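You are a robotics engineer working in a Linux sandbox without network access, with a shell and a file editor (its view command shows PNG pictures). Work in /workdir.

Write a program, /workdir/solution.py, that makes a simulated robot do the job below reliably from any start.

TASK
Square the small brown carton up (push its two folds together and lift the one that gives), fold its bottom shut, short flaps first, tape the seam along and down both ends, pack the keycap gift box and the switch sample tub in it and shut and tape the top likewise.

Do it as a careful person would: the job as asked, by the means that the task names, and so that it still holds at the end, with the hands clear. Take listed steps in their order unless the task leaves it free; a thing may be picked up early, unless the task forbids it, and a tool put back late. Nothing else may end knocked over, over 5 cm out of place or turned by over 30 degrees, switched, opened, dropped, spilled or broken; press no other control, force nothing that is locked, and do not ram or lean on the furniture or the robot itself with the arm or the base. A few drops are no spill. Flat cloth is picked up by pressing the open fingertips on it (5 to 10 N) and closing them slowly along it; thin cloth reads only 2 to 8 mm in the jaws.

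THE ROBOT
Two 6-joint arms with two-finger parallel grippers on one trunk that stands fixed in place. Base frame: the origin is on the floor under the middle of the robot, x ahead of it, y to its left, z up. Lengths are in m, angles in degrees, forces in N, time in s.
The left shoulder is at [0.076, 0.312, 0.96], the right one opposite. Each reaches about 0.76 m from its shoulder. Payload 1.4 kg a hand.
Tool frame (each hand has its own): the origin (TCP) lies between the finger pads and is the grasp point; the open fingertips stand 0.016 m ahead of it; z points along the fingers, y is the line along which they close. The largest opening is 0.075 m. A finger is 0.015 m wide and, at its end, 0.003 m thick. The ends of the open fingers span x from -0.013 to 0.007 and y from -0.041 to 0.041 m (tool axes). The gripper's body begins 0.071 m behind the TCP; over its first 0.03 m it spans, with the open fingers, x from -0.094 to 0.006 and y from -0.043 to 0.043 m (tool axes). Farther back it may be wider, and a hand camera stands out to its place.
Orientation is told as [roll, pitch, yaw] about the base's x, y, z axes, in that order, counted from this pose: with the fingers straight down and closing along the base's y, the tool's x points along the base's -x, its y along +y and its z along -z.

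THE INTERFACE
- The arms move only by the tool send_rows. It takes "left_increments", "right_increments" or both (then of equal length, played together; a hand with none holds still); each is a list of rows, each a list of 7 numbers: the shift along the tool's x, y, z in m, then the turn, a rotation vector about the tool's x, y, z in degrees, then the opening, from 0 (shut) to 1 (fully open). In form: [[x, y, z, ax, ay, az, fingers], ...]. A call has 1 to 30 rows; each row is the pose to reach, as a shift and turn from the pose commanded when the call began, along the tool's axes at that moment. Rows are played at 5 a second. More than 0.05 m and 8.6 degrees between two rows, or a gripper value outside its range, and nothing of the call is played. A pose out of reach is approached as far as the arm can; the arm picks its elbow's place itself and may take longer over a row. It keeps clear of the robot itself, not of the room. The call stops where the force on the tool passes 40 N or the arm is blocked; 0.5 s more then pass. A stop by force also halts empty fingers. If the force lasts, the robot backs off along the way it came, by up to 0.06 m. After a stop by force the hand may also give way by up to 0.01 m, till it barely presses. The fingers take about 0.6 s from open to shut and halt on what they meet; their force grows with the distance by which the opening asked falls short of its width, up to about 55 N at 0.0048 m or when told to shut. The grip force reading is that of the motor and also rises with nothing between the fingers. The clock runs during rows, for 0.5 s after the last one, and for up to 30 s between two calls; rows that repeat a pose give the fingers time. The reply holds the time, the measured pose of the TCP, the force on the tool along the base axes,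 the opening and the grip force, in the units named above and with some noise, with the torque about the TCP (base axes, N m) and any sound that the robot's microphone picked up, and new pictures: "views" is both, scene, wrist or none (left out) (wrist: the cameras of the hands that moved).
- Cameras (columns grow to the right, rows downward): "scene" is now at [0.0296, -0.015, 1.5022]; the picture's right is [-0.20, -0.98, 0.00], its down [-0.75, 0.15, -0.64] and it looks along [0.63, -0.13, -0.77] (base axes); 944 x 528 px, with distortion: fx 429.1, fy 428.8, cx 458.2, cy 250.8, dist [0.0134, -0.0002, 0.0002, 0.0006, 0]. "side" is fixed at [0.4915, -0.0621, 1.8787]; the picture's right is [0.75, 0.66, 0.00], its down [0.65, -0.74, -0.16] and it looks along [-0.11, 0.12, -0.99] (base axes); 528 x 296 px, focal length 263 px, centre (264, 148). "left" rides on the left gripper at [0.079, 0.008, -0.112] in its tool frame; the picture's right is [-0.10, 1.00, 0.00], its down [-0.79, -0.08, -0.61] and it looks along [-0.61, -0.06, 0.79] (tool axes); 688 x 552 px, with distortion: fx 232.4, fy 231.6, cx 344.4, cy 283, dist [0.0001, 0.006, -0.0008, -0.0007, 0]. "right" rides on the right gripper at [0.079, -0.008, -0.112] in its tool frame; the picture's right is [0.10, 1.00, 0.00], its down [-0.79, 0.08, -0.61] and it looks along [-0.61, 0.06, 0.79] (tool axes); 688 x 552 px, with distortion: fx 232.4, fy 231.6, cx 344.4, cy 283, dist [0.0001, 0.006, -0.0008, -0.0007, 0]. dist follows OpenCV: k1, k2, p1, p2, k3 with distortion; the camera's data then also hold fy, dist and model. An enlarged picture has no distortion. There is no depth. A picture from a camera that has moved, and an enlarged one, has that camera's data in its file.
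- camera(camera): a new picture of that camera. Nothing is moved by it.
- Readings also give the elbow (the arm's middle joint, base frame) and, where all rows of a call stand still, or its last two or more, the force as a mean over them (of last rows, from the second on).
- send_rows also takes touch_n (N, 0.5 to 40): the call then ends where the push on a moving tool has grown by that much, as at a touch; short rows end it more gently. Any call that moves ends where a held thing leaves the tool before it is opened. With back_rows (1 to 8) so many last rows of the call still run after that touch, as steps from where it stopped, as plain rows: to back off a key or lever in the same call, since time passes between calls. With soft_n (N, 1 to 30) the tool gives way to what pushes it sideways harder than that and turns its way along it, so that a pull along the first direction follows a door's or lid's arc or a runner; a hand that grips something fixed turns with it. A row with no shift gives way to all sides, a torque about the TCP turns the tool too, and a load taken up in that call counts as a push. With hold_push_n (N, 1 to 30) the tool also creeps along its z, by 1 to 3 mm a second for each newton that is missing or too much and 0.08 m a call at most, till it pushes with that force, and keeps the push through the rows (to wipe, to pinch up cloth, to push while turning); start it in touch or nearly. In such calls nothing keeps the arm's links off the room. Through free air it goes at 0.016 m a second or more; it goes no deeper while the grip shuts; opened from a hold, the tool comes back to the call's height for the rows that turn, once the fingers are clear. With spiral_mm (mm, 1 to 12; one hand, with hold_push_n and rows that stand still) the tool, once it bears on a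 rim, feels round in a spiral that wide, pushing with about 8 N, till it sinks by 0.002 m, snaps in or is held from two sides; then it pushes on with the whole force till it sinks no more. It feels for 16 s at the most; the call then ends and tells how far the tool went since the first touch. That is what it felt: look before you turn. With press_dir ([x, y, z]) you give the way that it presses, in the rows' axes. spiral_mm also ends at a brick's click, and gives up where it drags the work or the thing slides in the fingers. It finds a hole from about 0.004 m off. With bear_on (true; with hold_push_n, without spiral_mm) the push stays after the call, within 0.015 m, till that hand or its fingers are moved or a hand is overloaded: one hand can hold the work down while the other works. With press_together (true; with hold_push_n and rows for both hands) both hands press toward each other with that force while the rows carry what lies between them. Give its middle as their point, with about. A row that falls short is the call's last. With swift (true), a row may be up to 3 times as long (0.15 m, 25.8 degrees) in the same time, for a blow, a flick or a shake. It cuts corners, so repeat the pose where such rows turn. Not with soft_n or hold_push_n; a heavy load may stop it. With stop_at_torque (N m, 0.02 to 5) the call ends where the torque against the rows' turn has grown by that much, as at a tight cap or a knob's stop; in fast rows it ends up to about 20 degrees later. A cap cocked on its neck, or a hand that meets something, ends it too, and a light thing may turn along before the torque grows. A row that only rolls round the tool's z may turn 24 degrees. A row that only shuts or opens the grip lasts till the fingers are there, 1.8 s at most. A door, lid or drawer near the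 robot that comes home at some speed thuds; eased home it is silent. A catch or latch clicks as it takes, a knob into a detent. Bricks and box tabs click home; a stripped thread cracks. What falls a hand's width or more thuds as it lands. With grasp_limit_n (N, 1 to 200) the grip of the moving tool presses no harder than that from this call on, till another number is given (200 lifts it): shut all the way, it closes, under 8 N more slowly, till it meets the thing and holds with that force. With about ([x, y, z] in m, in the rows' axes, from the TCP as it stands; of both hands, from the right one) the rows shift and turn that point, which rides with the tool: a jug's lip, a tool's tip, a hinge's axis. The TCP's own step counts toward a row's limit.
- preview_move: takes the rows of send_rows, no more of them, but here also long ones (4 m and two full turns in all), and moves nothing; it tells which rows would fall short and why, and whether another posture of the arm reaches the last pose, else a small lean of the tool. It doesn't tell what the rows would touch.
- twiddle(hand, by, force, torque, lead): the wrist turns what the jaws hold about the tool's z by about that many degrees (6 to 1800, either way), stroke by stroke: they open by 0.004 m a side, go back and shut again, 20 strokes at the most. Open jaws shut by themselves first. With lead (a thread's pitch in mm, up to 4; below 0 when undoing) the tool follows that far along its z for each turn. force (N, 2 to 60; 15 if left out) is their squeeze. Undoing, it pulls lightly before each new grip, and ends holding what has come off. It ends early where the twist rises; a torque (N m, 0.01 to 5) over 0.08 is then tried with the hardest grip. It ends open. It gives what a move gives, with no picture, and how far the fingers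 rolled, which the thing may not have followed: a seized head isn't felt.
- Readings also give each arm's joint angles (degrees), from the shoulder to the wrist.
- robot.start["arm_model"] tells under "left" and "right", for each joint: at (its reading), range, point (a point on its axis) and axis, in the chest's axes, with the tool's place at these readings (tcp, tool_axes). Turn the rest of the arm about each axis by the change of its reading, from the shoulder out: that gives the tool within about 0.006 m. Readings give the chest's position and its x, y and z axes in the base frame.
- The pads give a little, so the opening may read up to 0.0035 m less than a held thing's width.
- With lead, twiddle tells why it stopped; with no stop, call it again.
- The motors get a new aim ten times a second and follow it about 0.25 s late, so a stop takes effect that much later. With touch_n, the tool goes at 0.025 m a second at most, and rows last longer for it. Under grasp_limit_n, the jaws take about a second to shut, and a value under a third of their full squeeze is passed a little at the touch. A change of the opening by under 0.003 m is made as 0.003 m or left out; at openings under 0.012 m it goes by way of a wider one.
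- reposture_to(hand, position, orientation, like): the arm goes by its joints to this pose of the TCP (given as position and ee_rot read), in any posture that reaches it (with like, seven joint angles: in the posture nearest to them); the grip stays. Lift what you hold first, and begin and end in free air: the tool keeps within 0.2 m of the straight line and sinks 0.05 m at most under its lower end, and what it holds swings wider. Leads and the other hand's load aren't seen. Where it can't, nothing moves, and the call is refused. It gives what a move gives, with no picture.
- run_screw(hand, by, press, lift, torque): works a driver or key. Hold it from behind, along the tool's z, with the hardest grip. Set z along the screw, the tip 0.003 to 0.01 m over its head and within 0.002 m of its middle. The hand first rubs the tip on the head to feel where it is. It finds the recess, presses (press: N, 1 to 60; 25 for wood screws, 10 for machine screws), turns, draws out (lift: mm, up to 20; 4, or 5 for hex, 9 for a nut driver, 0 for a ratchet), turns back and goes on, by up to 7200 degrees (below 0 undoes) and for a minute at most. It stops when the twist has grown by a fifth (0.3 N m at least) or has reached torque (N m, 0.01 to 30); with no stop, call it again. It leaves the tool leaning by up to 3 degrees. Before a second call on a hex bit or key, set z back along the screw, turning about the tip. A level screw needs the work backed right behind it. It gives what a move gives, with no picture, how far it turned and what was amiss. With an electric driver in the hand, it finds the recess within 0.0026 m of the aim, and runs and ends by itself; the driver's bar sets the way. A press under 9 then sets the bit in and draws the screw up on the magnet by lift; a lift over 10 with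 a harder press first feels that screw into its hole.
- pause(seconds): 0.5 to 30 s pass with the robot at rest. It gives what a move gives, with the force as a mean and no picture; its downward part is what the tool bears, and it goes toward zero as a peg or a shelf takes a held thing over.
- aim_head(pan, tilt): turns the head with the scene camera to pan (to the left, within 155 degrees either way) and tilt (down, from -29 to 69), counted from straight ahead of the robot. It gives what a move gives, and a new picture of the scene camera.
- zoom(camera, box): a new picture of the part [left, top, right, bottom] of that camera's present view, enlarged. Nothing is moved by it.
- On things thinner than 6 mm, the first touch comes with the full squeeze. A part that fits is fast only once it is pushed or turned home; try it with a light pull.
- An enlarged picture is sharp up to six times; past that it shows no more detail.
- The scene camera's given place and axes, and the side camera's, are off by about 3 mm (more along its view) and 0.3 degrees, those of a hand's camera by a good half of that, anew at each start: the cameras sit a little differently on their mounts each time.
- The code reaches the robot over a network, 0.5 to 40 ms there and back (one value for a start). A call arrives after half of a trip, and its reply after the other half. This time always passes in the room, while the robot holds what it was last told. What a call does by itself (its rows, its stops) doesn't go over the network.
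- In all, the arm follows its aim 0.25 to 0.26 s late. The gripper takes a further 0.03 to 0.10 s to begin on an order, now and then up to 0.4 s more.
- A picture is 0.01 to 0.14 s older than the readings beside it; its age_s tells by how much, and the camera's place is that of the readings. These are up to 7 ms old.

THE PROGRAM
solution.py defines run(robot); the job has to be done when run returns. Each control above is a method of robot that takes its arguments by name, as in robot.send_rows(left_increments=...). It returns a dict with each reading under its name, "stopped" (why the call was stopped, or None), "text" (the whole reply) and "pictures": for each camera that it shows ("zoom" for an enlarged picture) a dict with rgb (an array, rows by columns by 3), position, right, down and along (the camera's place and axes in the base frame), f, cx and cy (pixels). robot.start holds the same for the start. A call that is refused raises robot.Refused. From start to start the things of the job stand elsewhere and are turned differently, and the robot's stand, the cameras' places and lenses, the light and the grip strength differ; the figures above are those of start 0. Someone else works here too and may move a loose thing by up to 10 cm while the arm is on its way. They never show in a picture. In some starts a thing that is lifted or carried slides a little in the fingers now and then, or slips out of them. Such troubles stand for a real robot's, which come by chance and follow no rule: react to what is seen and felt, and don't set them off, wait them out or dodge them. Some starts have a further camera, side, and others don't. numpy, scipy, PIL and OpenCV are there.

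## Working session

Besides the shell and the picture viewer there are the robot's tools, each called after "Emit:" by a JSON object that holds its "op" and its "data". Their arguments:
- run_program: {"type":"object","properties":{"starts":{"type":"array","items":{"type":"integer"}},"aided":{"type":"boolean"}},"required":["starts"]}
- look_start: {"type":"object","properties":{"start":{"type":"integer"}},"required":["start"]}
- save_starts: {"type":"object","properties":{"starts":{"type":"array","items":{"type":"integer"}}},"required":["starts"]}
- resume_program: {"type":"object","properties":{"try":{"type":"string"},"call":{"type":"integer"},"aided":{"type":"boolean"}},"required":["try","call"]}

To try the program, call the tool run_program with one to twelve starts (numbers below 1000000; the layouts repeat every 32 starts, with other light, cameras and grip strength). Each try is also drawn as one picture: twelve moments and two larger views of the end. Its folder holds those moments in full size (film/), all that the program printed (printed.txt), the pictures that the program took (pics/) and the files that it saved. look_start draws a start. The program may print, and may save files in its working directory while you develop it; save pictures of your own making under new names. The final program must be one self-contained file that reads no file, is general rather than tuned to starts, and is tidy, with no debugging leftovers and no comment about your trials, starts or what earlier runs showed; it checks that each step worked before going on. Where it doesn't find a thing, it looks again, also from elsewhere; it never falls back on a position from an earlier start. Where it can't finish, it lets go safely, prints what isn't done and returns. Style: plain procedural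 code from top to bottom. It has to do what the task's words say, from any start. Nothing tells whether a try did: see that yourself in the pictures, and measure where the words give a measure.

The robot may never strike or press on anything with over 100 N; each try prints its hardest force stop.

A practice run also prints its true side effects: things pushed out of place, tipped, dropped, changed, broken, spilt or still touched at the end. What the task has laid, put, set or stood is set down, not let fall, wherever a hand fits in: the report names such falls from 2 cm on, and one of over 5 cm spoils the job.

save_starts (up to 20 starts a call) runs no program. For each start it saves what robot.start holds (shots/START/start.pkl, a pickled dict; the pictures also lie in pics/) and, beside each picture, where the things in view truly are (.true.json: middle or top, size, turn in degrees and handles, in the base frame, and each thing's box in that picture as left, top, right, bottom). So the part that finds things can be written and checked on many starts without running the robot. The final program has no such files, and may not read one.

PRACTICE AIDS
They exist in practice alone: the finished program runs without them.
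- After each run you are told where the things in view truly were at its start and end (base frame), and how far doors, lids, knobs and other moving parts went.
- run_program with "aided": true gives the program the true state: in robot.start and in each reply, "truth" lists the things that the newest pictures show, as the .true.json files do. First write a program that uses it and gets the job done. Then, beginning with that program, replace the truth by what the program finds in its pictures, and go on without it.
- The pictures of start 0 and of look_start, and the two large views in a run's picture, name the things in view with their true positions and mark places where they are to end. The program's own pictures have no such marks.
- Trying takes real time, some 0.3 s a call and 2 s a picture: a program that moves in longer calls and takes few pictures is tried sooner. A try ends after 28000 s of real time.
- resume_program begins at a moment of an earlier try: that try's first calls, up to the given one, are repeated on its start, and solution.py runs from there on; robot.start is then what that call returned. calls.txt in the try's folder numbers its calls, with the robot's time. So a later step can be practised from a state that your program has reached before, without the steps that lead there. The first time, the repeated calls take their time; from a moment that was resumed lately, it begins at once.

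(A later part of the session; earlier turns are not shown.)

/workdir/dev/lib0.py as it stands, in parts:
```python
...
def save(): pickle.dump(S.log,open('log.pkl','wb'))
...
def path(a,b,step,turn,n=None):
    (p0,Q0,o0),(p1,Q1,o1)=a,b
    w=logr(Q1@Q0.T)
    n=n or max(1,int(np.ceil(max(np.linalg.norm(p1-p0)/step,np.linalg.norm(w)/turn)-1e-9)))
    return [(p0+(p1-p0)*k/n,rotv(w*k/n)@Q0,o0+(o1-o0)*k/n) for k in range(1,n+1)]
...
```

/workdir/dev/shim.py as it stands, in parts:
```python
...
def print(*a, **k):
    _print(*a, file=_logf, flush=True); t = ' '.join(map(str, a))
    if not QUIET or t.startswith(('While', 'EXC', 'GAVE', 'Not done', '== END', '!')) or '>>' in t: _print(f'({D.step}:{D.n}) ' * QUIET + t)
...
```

View /workdir/tmp/m.jpg

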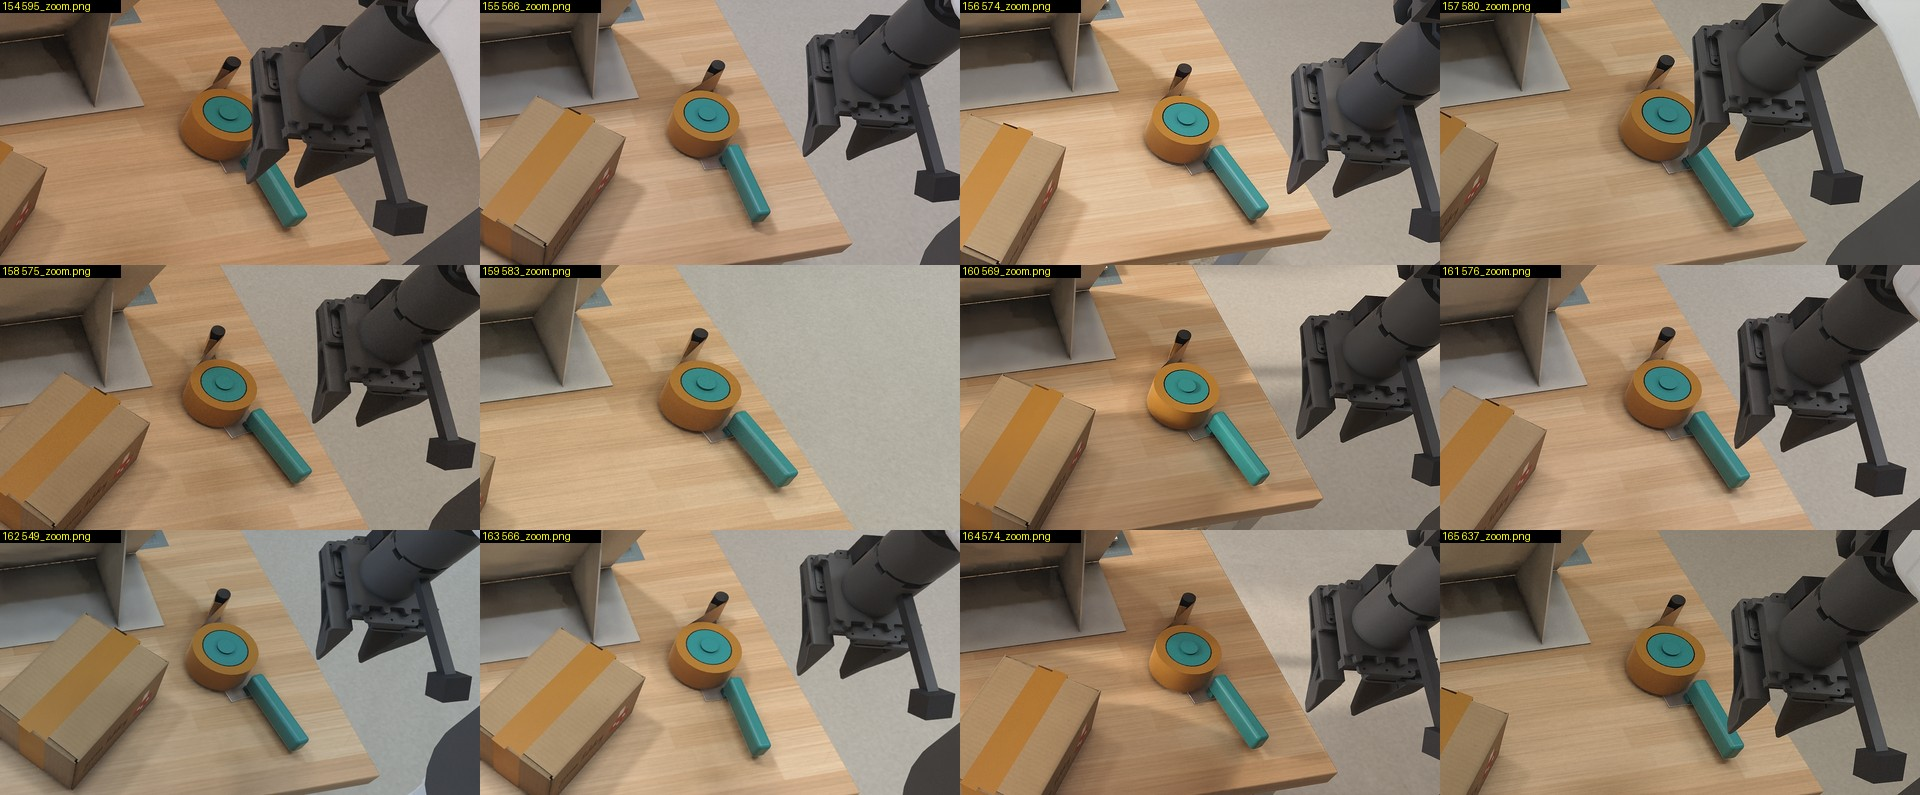

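```bash
cd /workdir; sed -n 150,342p src/d_tape.py; cat src/e_run.py
```

```text
def hub_in_hand():
    """How far the right hand's camera sees the hub of the held gun's roll from its proper place, in the gun's axes."""
    picture, (p, R) = corrected('right', wrist_picture('right')), tool('right')
    G = R @ GUN_HAND.T
    hub = p + G @ (ROLL + 0.026 * UP - GUN_GRIP)
    grid = ground(np.arange(-0.06, 0.03, 0.0003), np.arange(-0.05, 0.05, 0.0003)) * vec(1, 1, 0)
    teal = cv2.remap(np.float32(picture['rgb'] @ vec(-1, 1, 0)), np.float32(project(picture, hub + grid @ G.T)), None, cv2.INTER_LINEAR)
    _, patches = cv2.connectedComponents(np.uint8(cv2.GaussianBlur(teal, (0, 0), 1.5) > 0.4 * np.percentile(teal, 75)))
    check(patches[200, 167], 'the tape gun has slipped in the hand')
    least, most = (end(grid[patches == patches[200, 167]], axis=0) for end in (np.min, np.max))
    radius, eye = (most[1] - least[1]) / 2, G.T @ (picture['position'] - hub)
    return eye + 0.0368 / radius * (least + vec(radius, radius, 0) - eye)


def take_gun():
    gun = find('gun')
    grip_gun(taping_grip(gun))
    S.hub = hub_in_hand()
    body = [(ROLLER + z * UP, 0.013) for z in (-0.018, 0.018)] + [(ROLL + 0.03 * heading(a), 0.027) for a in range(0, 360, 60)]
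    body += [(vec(x, -0.0175, 0), 0.015) for x in (-0.14, -0.1)]
    take_along('right', 'gun', [np.r_[on_gun(gun, point), radius] for point, radius in body])
    move({'right': [gun_pose(on_gun(gun, ROLLER) + 0.08 * UP, rz(gun.yaw))]}, step=0.015)


def roller_slip():
    """How far the roller is from its proper place in the hand, given that the gun sags by turning between the pads."""
    hub = hub_in_hand()
    sag = (hub - S.hub)[2] / (ROLL - GUN_GRIP)[0]
    check(abs(sag) < 0.2 and abs(hub[0]) < 0.02, 'the tape gun has slipped in the hand')
    return vec(hub[0] + 0.026 * sag, 0, S.hub[2] + sag * (ROLLER - GUN_GRIP)[0])


def lay_gun_down():
    gun = S.things['gun']
    roller, G = on_gun(gun, ROLLER), rz(gun.yaw)
    travel('right', gun_pose(roller + 0.08 * UP, G), but=['gun'])
    move({'right': [gun_pose(roller + 0.012 * UP, G)]}, step=0.015)
    move({'right': [gun_pose(roller, G, weight=0)]}, step=0.004)
    leave_gun()


def tape_seam(carton):
    """Rolls the tape up the right end, along the seam and down the left end, and cuts it there."""
    Q, top = rz(carton.yaw + 90), at(carton, hinge(carton, 'far')[0][2] + 0.002)
    end, bias, slip = 0.1255, np.zeros(3), np.zeros(3)

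    def pose(x, z, tilt, force=(0, 0)):
        G = Q @ ry(tilt) @ np.array([[0, -1, 0], [0, 0, 1], [-1, 0, 0]])
        return gun_pose(top + Q @ (vec(x, 0, z) + bias) - G @ slip, G, Q @ vec(force[0], 0, force[1]))

    def roll_to(x, z, tilt, force=(0, 0), tries=1, near=0.005):
        """Brings the roller to x along the seam and z above the top, making up for what it trails; gives its true z."""
        free = vec(force[0] == 0, 1, force[1] == 0)
        for _ in range(tries):
            move({'right': [pose(x, z, tilt, force)]}, step=0.006, turn=3)
            p, R = tool('right')
            roller = Q.T @ (p + R @ GUN_HAND.T @ (ROLLER + slip - GUN_GRIP) - top)
            miss = free * (vec(x, 0, z) - roller)
            bias[:] = np.clip(bias + 0.6 * miss, -0.03, 0.03) * (0.5 + 0.5 * free)
            if abs(miss).max() < near:
                break
        return roller[2]

    def tape_came(where):
        check('rip' in S.heard, f'no tape was laid {where}')
        S.heard = ''

    travel('right', pose(-end - 0.012, 0.03, 8), but=['gun'])
    slip = roller_slip()
    roll_to(-end - 0.012, 0.02, 5)
    roll_to(-end - 0.012, -0.055, 2, tries=2)
    S.heard = ''
    roll_to(-end, -0.055, 0, (5, 0))
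    roll_to(-end, -0.02, 0, (5, 0))
    roll_to(-end, -0.012, 0, (1.2, 0))
    tape_came('on the first end')
    roll_to(-end, 0.014, 0, (0.6, 0), tries=4)
    roll_to(-0.1, 0.012, 0, (0, -0.7), tries=3, near=0.008)
    for x in (-0.085, -0.04, 0):
        roll_to(x, 0.012, 0, (0, -6))
    tape_came('on the seam')
    S.tape = 'begun'
    move({'left': [astride_seam(carton, 0.5, 0.012), shifted(astride_seam(carton, 0.3, 0.03), 0.03 * Q[:, 0])]}, step=0.01)
    travel('left', beside_seam(carton, 0.025), but=['gun'])
    move({'left': [beside_seam(carton, 0, 14)]}, step=0.008)
    seen, slip = sighting('carton', turn=4) or carton, roller_slip()
    if apart(seen, carton) < 0.012:
        top = at(seen, top[2])
    level = np.median([roll_to(x, 0.012, tilt, (0, -6)) for x, tilt in ((0.04, 15), (0.07, 35), (0.09, 48))]) + 0.001
    roll_to(0.106, 0.012, 50, (0, -6), tries=2, near=0.004)
    roll_to(0.108, 0.012, 50, (0, -2))
    tape_came("on the seam's second half")
    check(any(roll_to(end + beyond, 0, 50, (-0.5, -0.5)) < level - 0.005 for beyond in np.arange(0, 0.03, 0.005)), 'the roller does not get over the end')
    roll_to(end, level - 0.02, 50, (-1.5, 0), tries=3, near=0.003)
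    # The tape rips off the roll once for each 2 cm; tilting the gun back then brings its blade onto the tape.
    for z in (level - 0.02, -0.03, -0.048, -0.058, -0.068):
        roll_to(end, z, 49, (-5, 0))
        if z < -0.04 and S.heard.count('rip') > 2:
            break
    laid, S.heard, tilt = 'rip' in S.heard, '', 47
    while laid and tilt > (35 if 'snap' in S.heard else 29):
        tilt -= 6
        roll_to(end, z - 0.01, tilt, (-5, 0))
    roll_to(end + 0.015, z - 0.01, tilt)
    move({'right': [pose(end + 0.018, -0.04, 40), pose(end + 0.018, 0.05, 35)]}, step=0.015)
    move({'left': [beside_seam(carton, 0.05)]}, step=0.01)
    check(laid, 'no tape was laid on the second end')
    check('snap' in S.heard, 'the tape was not cut')
    S.tape = 'cut'


def check_tape(carton):
    """The whole seam, and the left end below it, have to be of a deeper colour than the card beside them."""
    top = at(carton, hinge(carton, 'far')[0][2] + 0.002)
    picture = scene_picture(top, 0.3)
    depth = colours(picture, 1.5)[..., 1:].sum(axis=2)

    def contrast(start, end):
        lines = np.array([np.linspace((x, *start), (x, *end), 21) for x in (-0.045, -0.005, 0.005, 0.045)])
        values = depth[lookup(depth, project(picture, top + lines @ rz(carton.yaw).T))]
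        return values[1:3] - np.median(values[::3])

    check(np.percentile(contrast((-0.1, 0), (0.1, 0)), 15) > 0.22, 'the tape does not lie along the seam')
    check(contrast((0.1136, -0.027), (0.1136, -0.037)).mean() > 0.045 or S.tries > 1, 'the tape does not reach down the end')


def shut_and_tape():
    if S.tape != 'cut':
        ready_gun()
        hold_shut(slid_to(SimpleNamespace(**taping_place()), 0.025, 5) if S.tape else fold_long_flaps())
        take_gun()
        tape_seam(S.things['carton'])
        lay_gun_down()
    stand_by(*HANDS)
    S.tape = 'begun'
    check_tape(find('carton'))
    S.tape = None


# ---------------------------------------------------------------- turning the carton over

def on_end(hand, pivot, yaw, gap, roll=0, squeeze=0, weight=0):
    """Shut fingertips on an end wall, on the axis through the pivot, and rolled about that axis."""
    lean, swing, turn = (-45, 42, -30) if hand == 'left' else (42, 50, 70)
    inward = -SIDE[hand] * heading(yaw + 90)
    tip = pivot - (0.1135 + gap) * inward
    R = leaned(hand, tip, axes(rz(yaw) @ ry(roll - swing) @ rx(lean) @ -UP, rz(yaw) @ ry(roll) @ vec(-1, 0, -0.3)) @ rz(turn), 8)
    return fingertips(hand, tip - 0.007 * np.sign(R[:, 0] @ inward) * R[:, 0], R, squeeze * inward + weight * UP)


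def tip_over():
    """Lifts the carton between two fingertips, so that it swings round, and lays it down with its open end toward the robot."""
    make_room()
    goal = changed(S.things['carton'], x=work_place()['x'], y=-0.04, yaw=10)
    carton = slid_to(goal, 0.05, 12)
    start = at(carton, TABLE + 0.116) - 0.038 * heading(carton.yaw)
    end = vec(max(0.455, S.edge + 0.095), -0.03, TABLE + 0.118)
    high = end + vec(-0.07, -0.012, 0.057)

    def slack(pivot, yaw, roll):
        """How far the fingertips stand outside the places asked for."""
        return np.mean([(tool(hand)[0] - on_end(hand, pivot, yaw, gap, roll)[0]) @ heading(yaw + 90) * SIDE[hand] for hand in HANDS])

    def carry(*stages):
        move({hand: [on_end(hand, pivot, yaw, gap, roll, 8, 0.45) for pivot, yaw, roll in stages] for hand in HANDS}, step=0.005, turn=2.5)

    for hand in HANDS:
        travel(hand, on_end(hand, start + 0.02 * UP, carton.yaw, 0.04))
    check_unmoved('carton')
    move({hand: [on_end(hand, start, carton.yaw, 0.012)] for hand in HANDS}, step=0.02)
    gap = 0
    for _ in range(5):
        move({hand: [on_end(hand, start, carton.yaw, gap, 0, 8)] for hand in HANDS}, step=0.005)
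        gap += (outside := slack(start, carton.yaw, 0))
        if outside > -0.002:
            break
    check(gap > -0.015, 'the fingertips do not meet the carton')
    carry(*((start + vec(k, k, k**0.8) * (high - start), carton.yaw + k * (goal.yaw - carton.yaw), 55 * k) for k in np.linspace(0, 1, 8)))
    call('pause', seconds=2)
    pivot = high
    if slack(high, goal.yaw, 55) > -0.006:
        pivot = end
        carry(*((end + vec(k, k, k**0.7) * (high - end), goal.yaw, 55) for k in np.linspace(1, 0, 6)))
    move({hand: [on_end(hand, pivot, goal.yaw, 0.012, 55), on_end(hand, pivot + 0.03 * UP, goal.yaw, 0.05, 55)] for hand in HANDS}, step=0.008)
    x, y, _ = end + 0.01 * heading(goal.yaw)
    S.things['carton'] = lying = changed(goal, x=x, y=y, lying=True, sealed=True, shear=90, **dict.fromkeys(FLAPS, 0))
    stand_by(*HANDS)
    check(recognise(goal, lying).lying, 'the carton has not swung round')


# ---------------------------------------------------------------- packing

# ---------------------------------------------------------------- the job

STEPS = (('looking round', survey),
         ('making room', make_room),
         ('squaring the carton up', square_up),
         ('standing the carton bottom up', stand_up),
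         ("folding the bottom's short flaps", fold_short_flaps),
         ('turning the carton for taping', turn_for_taping),
         ('turning the tape gun', ready_gun),
         ('shutting and taping the bottom', shut_and_tape),
         ('tipping the carton over', tip_over),
         ('standing the carton upright', stand_up),
         ('packing the gift box', pack_gift_box),
         ('packing the tub', pack_tub),
         ("folding the top's short flaps", fold_short_flaps),
         ('turning the carton for taping', turn_for_taping),
         ('shutting and taping the top', shut_and_tape),
         ('putting the tape gun back', put_gun_back))


def over_carton(hand):
    return gap_to_block(np.array([[*tip_of(hand)[:2], TABLE + 0.05, 0]]), *block_of('carton')) < -0.025


def set_down(hand):
    """Puts the gun or an item back where it was taken, or lowers the carton."""
    p, R, _ = aim = aim_of(hand)
    if S.held[hand] == 'gun':
        move({hand: [raised(hand, aim, 0.08)]}, step=0.01)
        lay_gun_down()
    elif S.held[hand] in ITEMS:
        if over_carton(hand):
            move({hand: [raised(hand, aim, max(0, TABLE + 0.22 - p[2]))]}, step=0.012)
        put_down(S.held[hand], S.taken_at)
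    else:
        drop = min(p[2] + R[2] @ ball[:3] for ball in S.load[hand]) - TABLE
        move({hand: [shifted(aim, -max(drop, 0) * UP)]}, step=0.01)


def back_away(hand):
    """Opens the jaws if they grip, and draws the hand back along its fingers till it is clear."""
    if S.held[hand] or jaws(hand) > 0.075 * S.opening[hand] + 0.002:
        release(hand, 0.82)
    for step in range(8):
        if aside(hand) or step > 1 and clearance(hand, aim_of(hand)) > 0.015:
            break
        way = [raised(hand, shifted(aim_of(hand), back=back), up) for back, up in ((0.03, 0.005), (0.015, 0.025), (0, 0.03))]
        move({hand: [max(way, key=lambda pose: min(2, margin(hand, pose)))]}, step=0.015)


def let_go():
    """Sets down what the hands hold and takes them away."""
    call('pause', seconds=2)
    name, (x, y, _) = S.held['left'], tip_of('left')
    if name in ITEMS and not holds('left'):
        S.things[name] = changed(S.things[name], x=x, y=y)
        if S.things['carton'].sealed and not S.things['carton'].lying and over_carton('left'):
            del S.things[name]      # it has slipped into the carton
    laden = [hand for hand in HANDS if holds(hand)]
    actions = list(itertools.product((back_away, stand_by), (hand for hand in HANDS if hand not in laden)))
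    for action, hand in actions + list(itertools.product((set_down, back_away, stand_by), laden)):
        try:
            action(hand)
        except Trouble as trouble:
            print(f'While letting go: {trouble}.')


def attempt(words, step):
    for S.tries in range(4):
        try:
            step()
            return True
        except Trouble as trouble:
            print(f'While {words}: {trouble}.')
            let_go()
    return False


def begin(robot):
    S.robot, S.reply, S.heard, S.things, S.edge = robot, robot.start, '', {}, 0.2
    S.gun_home = S.tape = None
    S.error = {hand: np.zeros(14) for hand in HANDS}
    S.sent = {hand: reading(hand) for hand in HANDS}
    S.opening = {hand: min(1, jaws(hand) / 0.075) for hand in HANDS}
    S.held, S.load, S.least = dict.fromkeys(HANDS), {hand: [] for hand in HANDS}, dict.fromkeys(HANDS, 0)


def run(robot):
    begin(robot)
    for done, (words, step) in enumerate(STEPS):
        if not attempt(words, step):
            print('Not done: ' + ', '.join(words for words, _ in STEPS[done:]) + '.')
            return
    print('The carton is packed and taped shut.')
```

```bash
cd /workdir; ls runs/119_start165/pics | grep png | tr '\n' ' '; echo; tail -30 runs/119_start165/calls.txt | cut -c1-200
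```

```text
000_left.png 000_right.png 000_scene.png 000_side.png 003_scene.png 004_zoom.png 007_left.png 009_left.png 011_left.png 014_left.png 016_left.png 019_left.png 021_left.png 023_left.png 028_right.png 030_right.png 032_right.png 035_right.png 037_right.png 040_right.png 042_right.png 045_right.png 047_zoom.png 048_zoom.png 050_zoom.png 052_left.png 055_left.png 066_left.png 069_zoom.png 070_zoom.png 073_left.png 075_left.png 087_zoom.png 088_zoom.png 089_zoom.png 091_left.png 094_left.png 104_left.png 107_zoom.png 108_zoom.png 109_zoom.png 110_zoom.png 114_zoom.png 121_zoom.png 125_zoom.png 132_zoom.png 135_zoom.png 152_zoom.png 153_zoom.png 155_zoom.png 156_zoom.png 157_zoom.png 158_zoom.png 160_zoom.png 180_zoom.png 182_zoom.png 190_zoom.png 191_zoom.png 194_zoom.png 200_zoom.png 203_zoom.png 209_zoom.png 213_zoom.png 227_zoom.png 228_zoom.png 230_zoom.png 238_zoom.png 239_zoom.png 240_zoom.png 242_right.png 244_right.png 252_zoom.png 253_zoom.png 254_zoom.png 256_zoom.png 263_zoom.png 265_zoom.png 272_zoom.png 275_zoom.png 288_zoom.png 291_zoom.png 302_zoom.png 305_zoom.png 308_zoom.png 309_zoom.png 311_right.png 313_right.png 316_right.png 321_right.png 335_zoom.png 336_right.png 362_zoom.png 363_zoom.png 364_zoom.png 365_zoom.png 366_zoom.png 367_zoom.png 368_zoom.png 371_zoom.png 378_zoom.png 381_zoom.png 392_zoom.png 393_zoom.png 394_zoom.png 395_zoom.png 396_zoom.png 397_zoom.png 399_zoom.png 419_zoom.png 420_zoom.png 421_zoom.png 423_left.png 425_left.png 431_zoom.png 432_zoom.png 433_zoom.png 435_left.png 437_left.png 443_zoom.png 455_zoom.png 456_zoom.png 457_zoom.png 458_zoom.png 459_zoom.png 461_left.png 463_left.png 468_zoom.png 475_zoom.png 476_zoom.png 479_zoom.png 494_zoom.png 495_zoom.png 497_zoom.png 504_zoom.png 505_zoom.png 506_zoom.png 508_zoom.png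 515_zoom.png 517_zoom.png 523_zoom.png 526_zoom.png 539_zoom.png 541_zoom.png 544_zoom.png 545_zoom.png 547_right.png 549_right.png 552_right.png 563_zoom.png 564_zoom.png 566_zoom.png 570_zoom.png 571_zoom.png 573_right.png 575_right.png 578_right.png 582_right.png 596_zoom.png 597_right.png 623_zoom.png 624_zoom.png 625_zoom.png 627_right.png 630_right.png 637_zoom.png 
553 1076.7 s send_rows
554 1078.0 s send_rows
555 1079.3 s send_rows
556 1080.7 s send_rows
557 1082.0 s send_rows
558 1084.0 s send_rows
559 1086.3 s send_rows
560 1088.8 s send_rows
561 1097.7 s send_rows
562 1101.7 s send_rows
563 1103.2 s send_rows
564 1105.0 s send_rows
565 1106.7 s send_rows
566 1107.9 s send_rows
567 1111.0 s send_rows
568 1115.4 s send_rows
569 1115.4 s zoom
570 1116.0 s zoom
571 1116.0 s zoom
572 1118.8 s send_rows
573 1118.8 s camera
574 1120.0 s send_rows
575 1120.0 s camera
576 1123.2 s send_rows
577 1124.2 s send_rows
578 1127.1 s send_rows
579 1128.0 s send_rows
580 1129.2 s send_rows
581 1131.3 s send_rows
582 1131.3 s zoom
```

```bash
cd /workdir; cat > dev/tapes.py <<'E'
import glob,sys,os
from PIL import Image, ImageDraw
run=sys.argv[1]
ds=sorted(glob.glob(f'/workdir/runs/{run}_start*'))
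for which,name in ((0,'m'),(-1,'m2')):
    ims=[]
    for d in ds:
        fs=sorted(glob.glob(d+'/pics/*.png'),key=lambda f:int(os.path.basename(f).split('_')[0]))
        n=[int(os.path.basename(f).split('_')[0]) for f in fs]
        c=[k for k in range(len(fs)-2) if fs[k].endswith('right.png') and n[k+1]-n[k]>=19 and fs[k+1].endswith('zoom.png')]
        k=c[which]; f=fs[k+2] if fs[k+2].endswith('zoom.png') else fs[k+1]
        i=Image.open(f).convert('RGB'); W,H=i.size
        i=i.crop((W//2-int(H*.55),0,W//2+int(H*.55),H))
        w=480; i=i.resize((w,int(i.height*w/i.width)),Image.LANCZOS)
        D=ImageDraw.Draw(i); D.rectangle([0,0,160,12],fill=(0,0,0)); D.text((2,0),d[-3:]+' '+f.split('/')[-1]+f' ({len(c)})',fill=(255,255,0))
        ims.append(i)
    h=max(i.height for i in ims)
    W=Image.new('RGB',(480*4,h*((len(ims)+3)//4)))
    for k,i in enumerate(ims): W.paste(i,((k%4)*480,(k//4)*h))
    W.save(f'/workdir/tmp/{name}.jpg',quality=90); print(W.size)
E
python3 dev/tapes.py 119
```

```text
(1920, 1311)
(1920, 1311)
```

View /workdir/tmp/m.jpg

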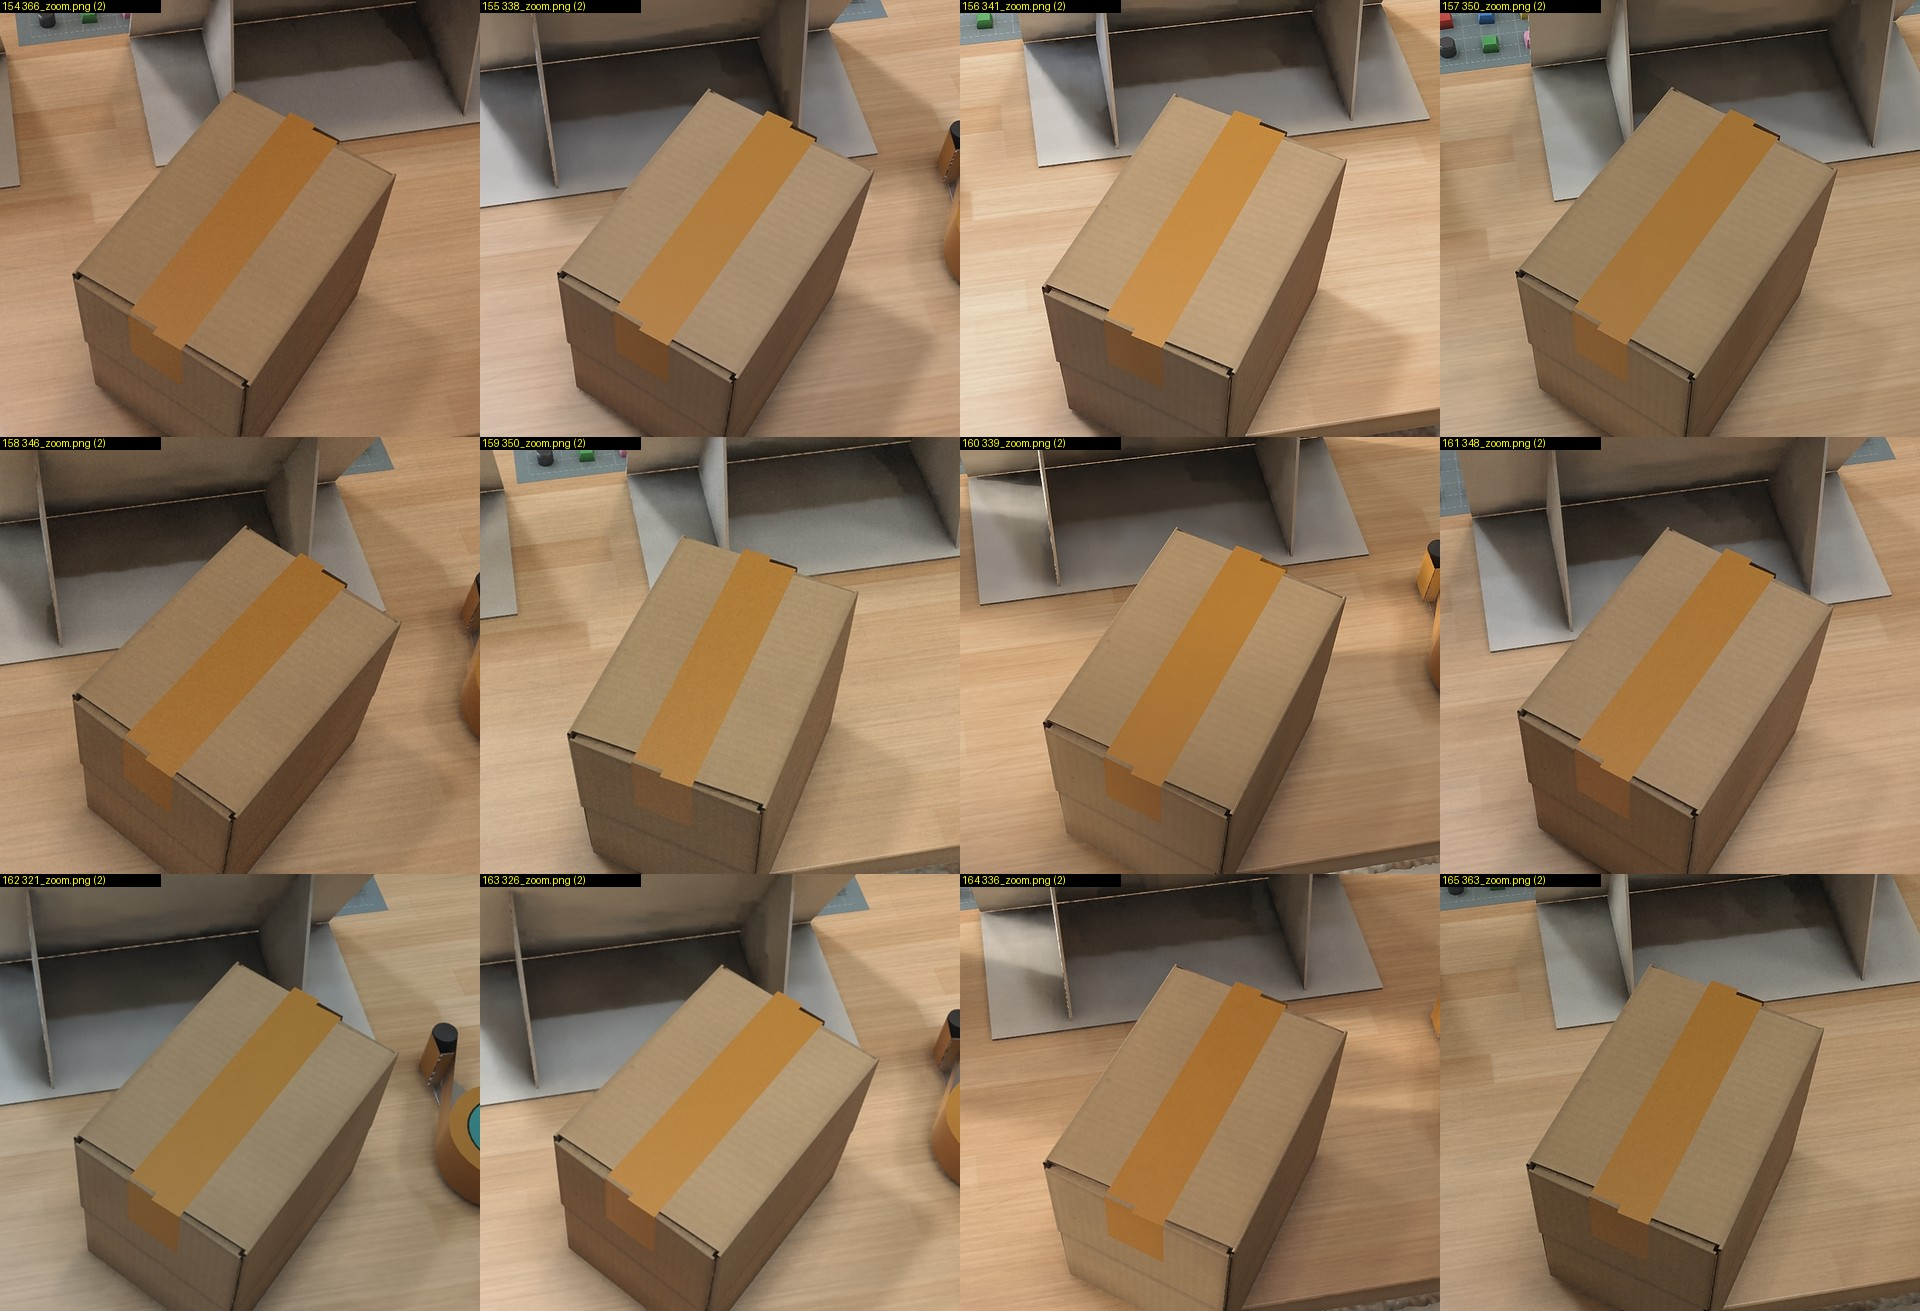

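View /workdir/tmp/m2.jpg

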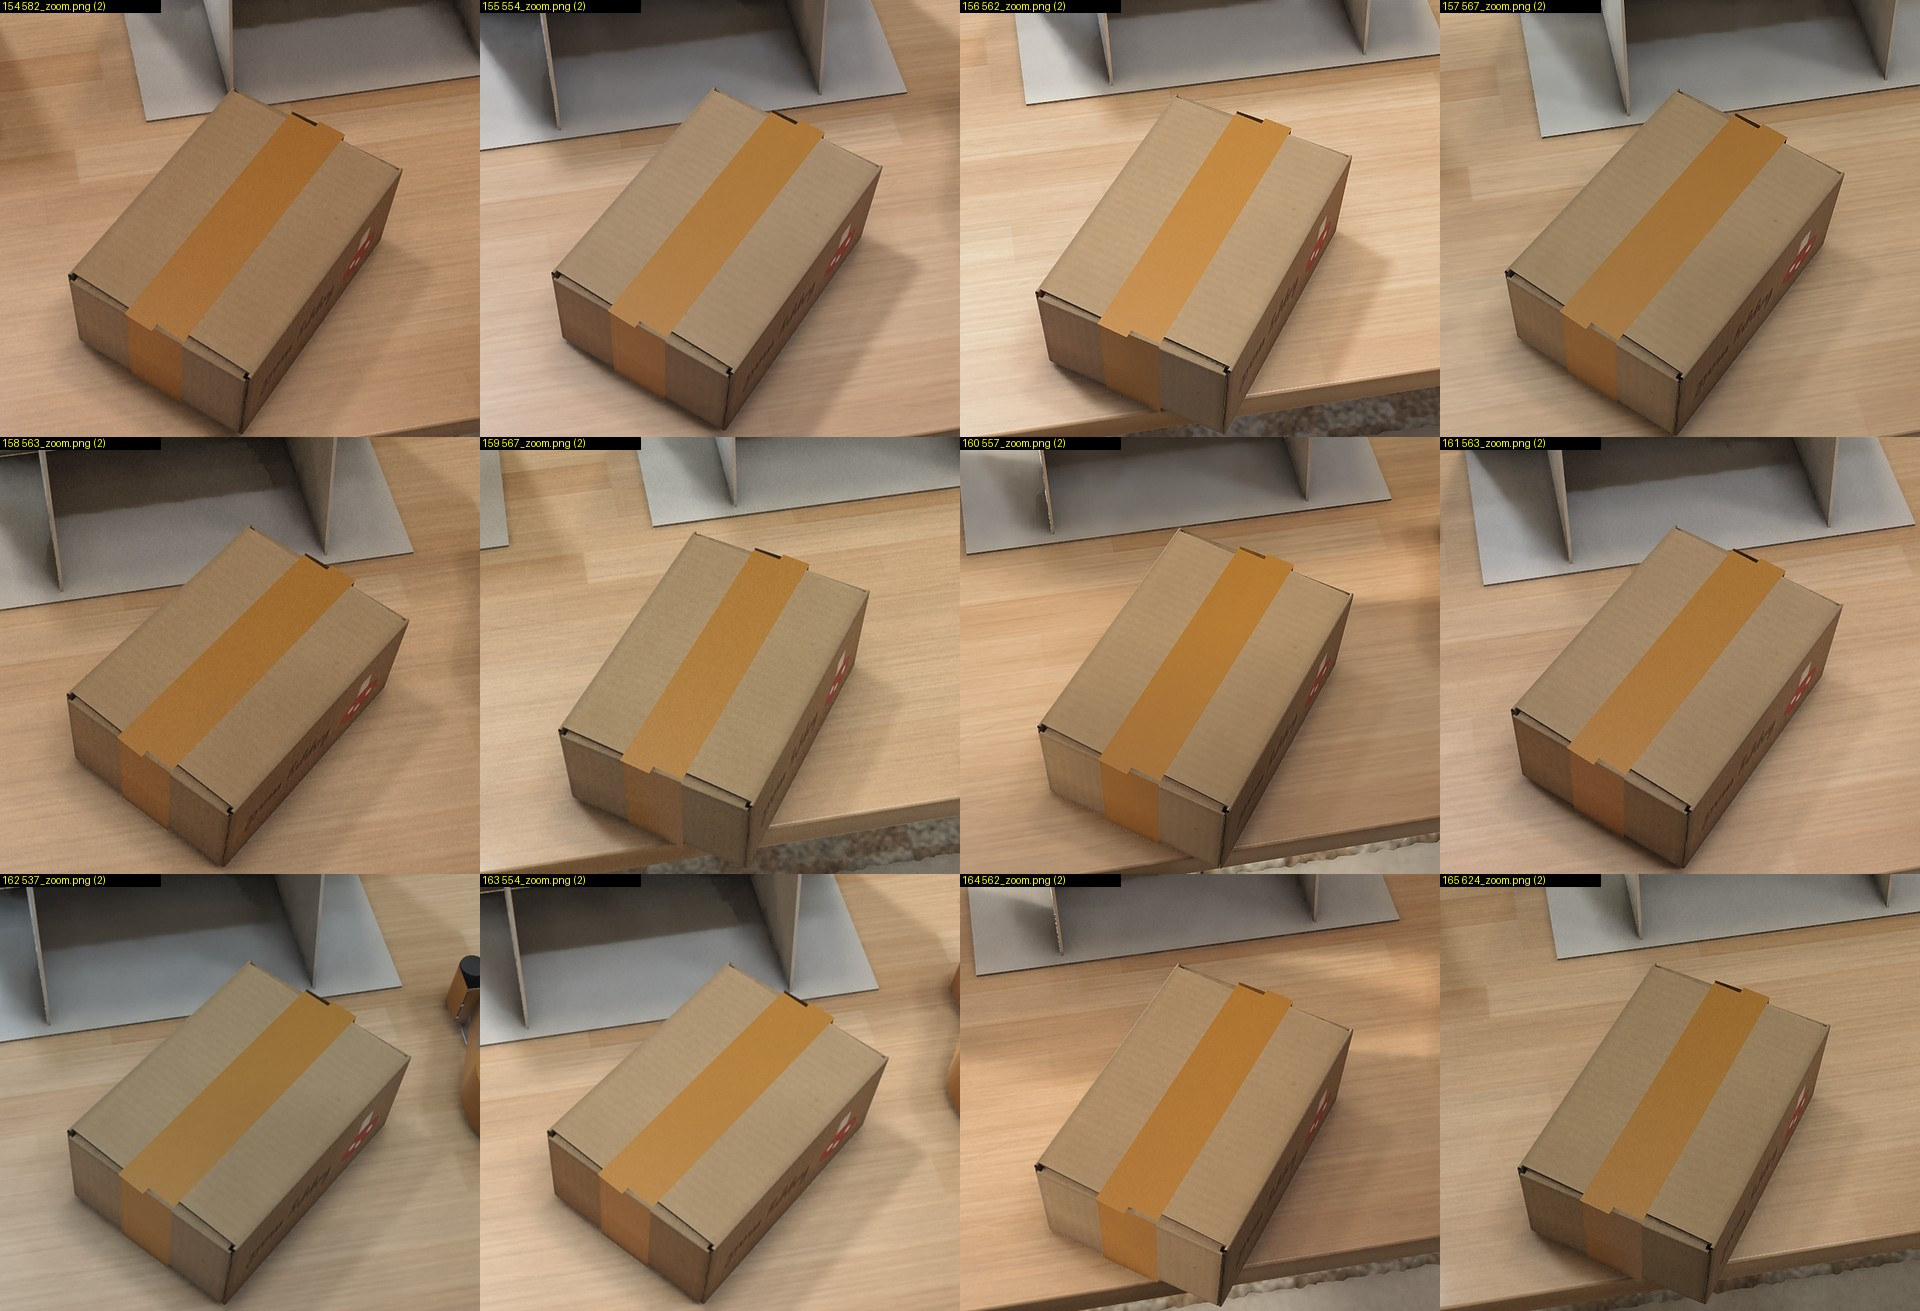

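```bash
cd /workdir; python3 - <<'E'
import glob,os
from PIL import Image, ImageDraw
ims=[]
for s in range(154,166):
    fs=sorted(glob.glob(f'runs/119_start{s}/pics/*_right.png'),key=lambda f:int(os.path.basename(f).split('_')[0]))
    f=fs[-2]
    i=Image.open(f).convert('RGB'); 
    w=480; i=i.resize((w,int(i.height*w/i.width)),Image.LANCZOS)
    D=ImageDraw.Draw(i); D.rectangle([0,0,120,12],fill=(0,0,0)); D.text((2,0),f'{s} '+f.split('/')[-1],fill=(255,255,0))
    ims.append(i)
h=max(i.height for i in ims)
W=Image.new('RGB',(480*4,h*3))
for k,i in enumerate(ims): W.paste(i,((k%4)*480,(k//4)*h))
W.save('tmp/m.jpg',quality=90); print(W.size)
E
```

```text
(1920, 1155)
```

View /workdir/tmp/m.jpg

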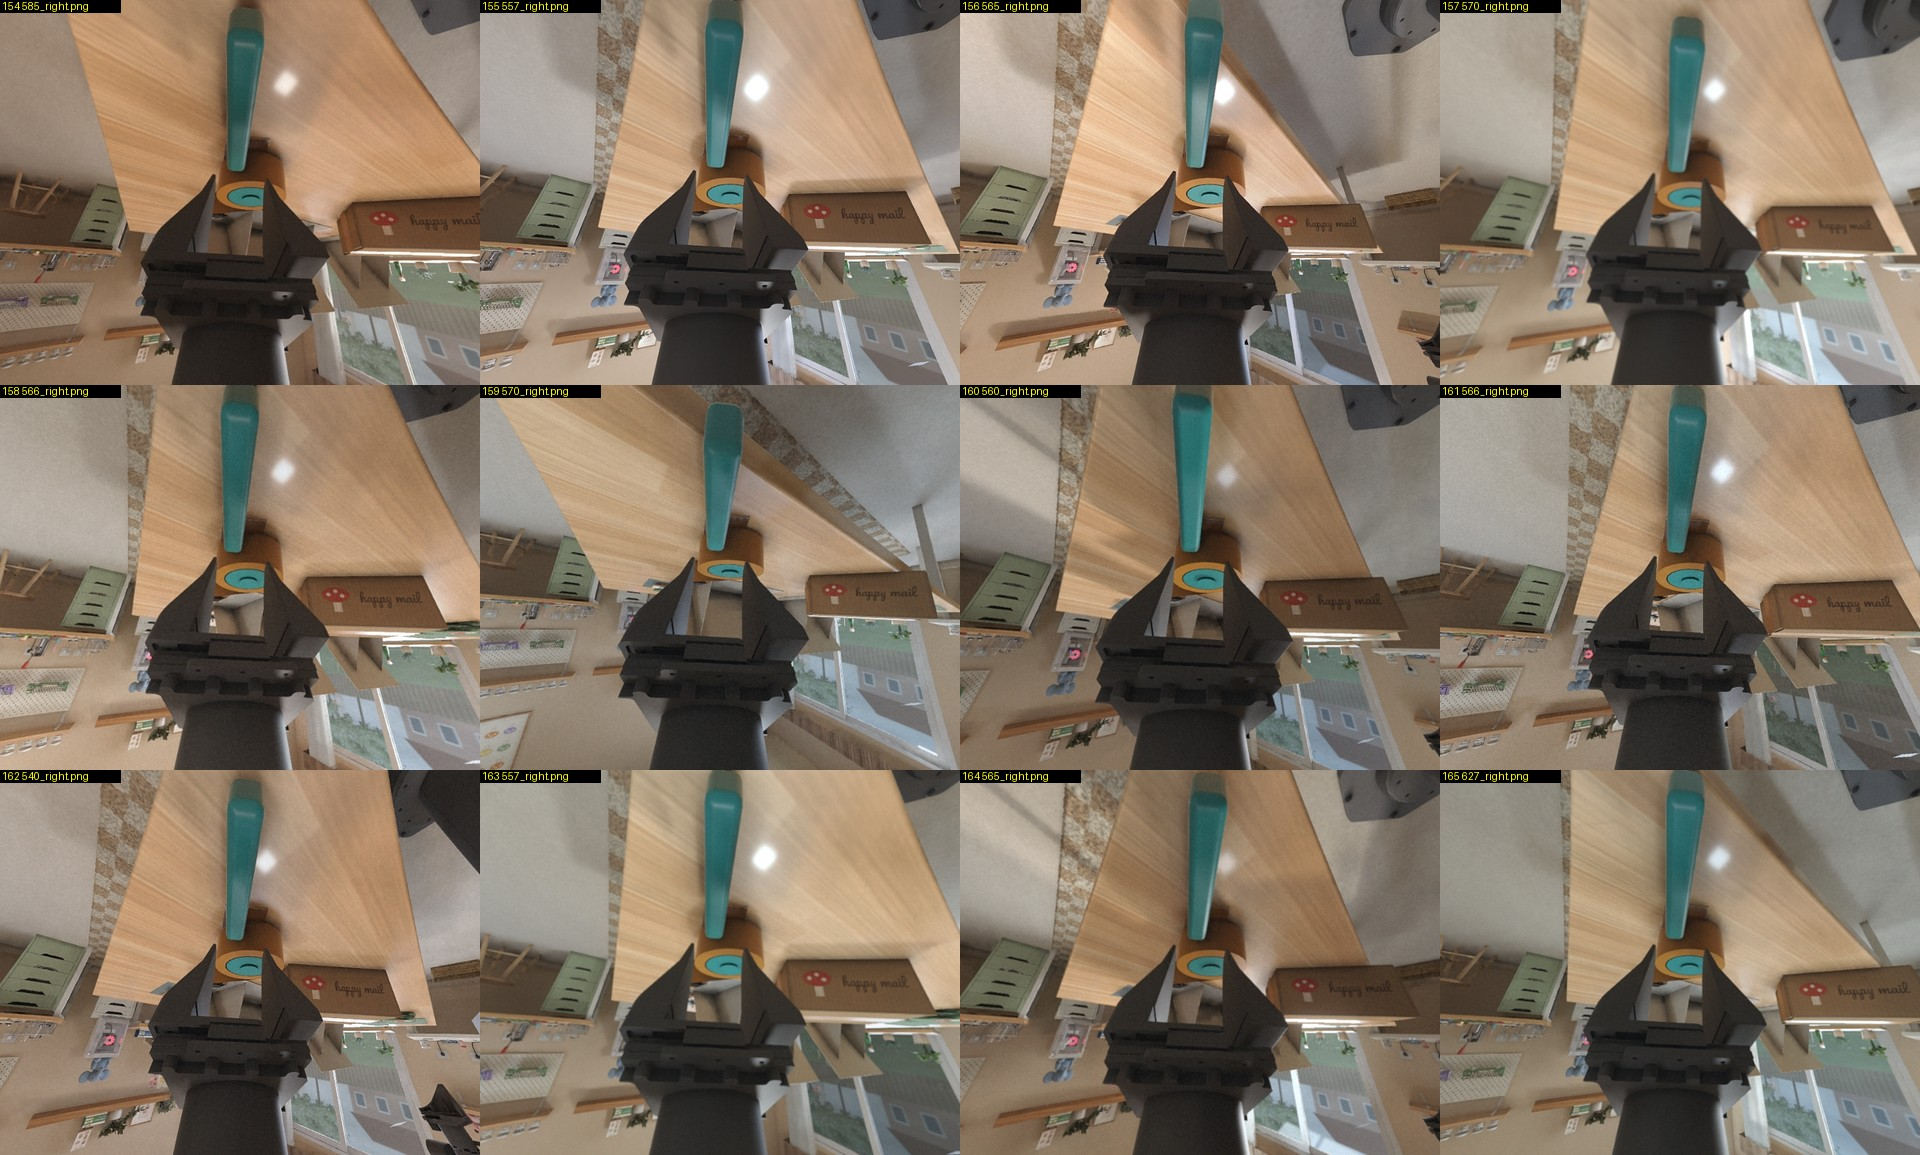

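```bash
cd /workdir; python3 - <<'E'
import json,glob
for f in sorted(glob.glob('/workdir/shots/0/pics/*scene*.true.json'))[:1]:
    for t in json.load(open(f)) if isinstance(json.load(open(f)),list) else json.load(open(f)).get('things',[]):
        print(t)
E
```

```text
{'name': 'small brown carton', 'centre': [0.525, -0.057, 0.742], 'size': [0.22, 0.101, 0.004], 'yaw': -105.0, 'tilt': 0, 'foot_top_z': [0.74, 0.743]}
{'name': 'keycap gift box', 'centre': [0.503, 0.188, 0.758], 'size': [0.11, 0.052, 0.036], 'yaw': -30.0, 'tilt': 0, 'foot_top_z': [0.74, 0.776], 'box': [280, 297, 338, 360]}
{'name': 'small brown carton inside', 'top': [0.482, -0.045, 0.818], 'size': [0.208, 0.138], 'yaw': -105.0}
{'name': 'switch sample tub', 'centre': [0.381, 0.189, 0.761], 'size': [0.053, 0.053, 0.042], 'yaw': 99.0, 'tilt': 0, 'foot_top_z': [0.74, 0.782], 'box': [288, 367, 324, 404]}
{'name': 'folded green t-shirt', 'centre': [0.486, 0.564, 0.77], 'size': [0.163, 0.178, 0.02], 'yaw': -89.0, 'tilt': 0, 'foot_top_z': [0.76, 0.78], 'box': [32, 324, 150, 422]}
{'name': 'folded green t-shirt', 'centre': [0.483, 0.555, 0.75], 'size': [0.163, 0.178, 0.02], 'yaw': -91.0, 'tilt': 0, 'foot_top_z': [0.738, 0.762], 'box': [45, 334, 160, 427]}
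{'name': 'teal tape gun', 'centre': [0.527, -0.454, 0.769], 'size': [0.307, 0.125, 0.058], 'yaw': 11.0, 'tilt': 0, 'foot_top_z': [0.74, 0.798], 'handles': [[0.438, -0.49, 0.769]], 'box': [571, 204, 671, 324]}
{'name': 'small brown carton right bottom flap', 'centre': [0.394, -0.213, 0.744], 'handles': [[0.371, -0.182, 0.744]], 'moves': 'turns', 'axis': [0.27, 0.96, -0.03], 'pivot': [0.431, -0.223, 0.744], 'now': -0.0, 'shut_open': [90.0, 0.0]}
{'name': 'small brown carton back bottom flap', 'centre': [0.399, -0.178, 0.751], 'handles': [[0.361, -0.205, 0.751]], 'moves': 'turns', 'axis': [-0.27, -0.96, 0.0], 'pivot': [0.436, -0.188, 0.751], 'now': 0.0, 'shut_open': [90.0, 0.0], 'box': [446, 323, 560, 366]}
{'name': 'small brown carton back wall', 'centre': [0.485, -0.202, 0.751], 'moves': 'turns', 'axis': [-0.96, 0.27, 0.0], 'pivot': [0.456, -0.308, 0.749], 'now': 178.0, 'shut_open': [90.0, 0.0], 'box': [447, 281, 559, 331]}
{'name': 'small brown carton right top flap', 'centre': [0.558, -0.258, 0.744], 'handles': [[0.586, -0.266, 0.744]], 'moves': 'turns', 'axis': [-0.27, -0.96, 0.03], 'pivot': [0.521, -0.248, 0.744], 'now': -0.0, 'shut_open': [90.0, 0.0]}
```

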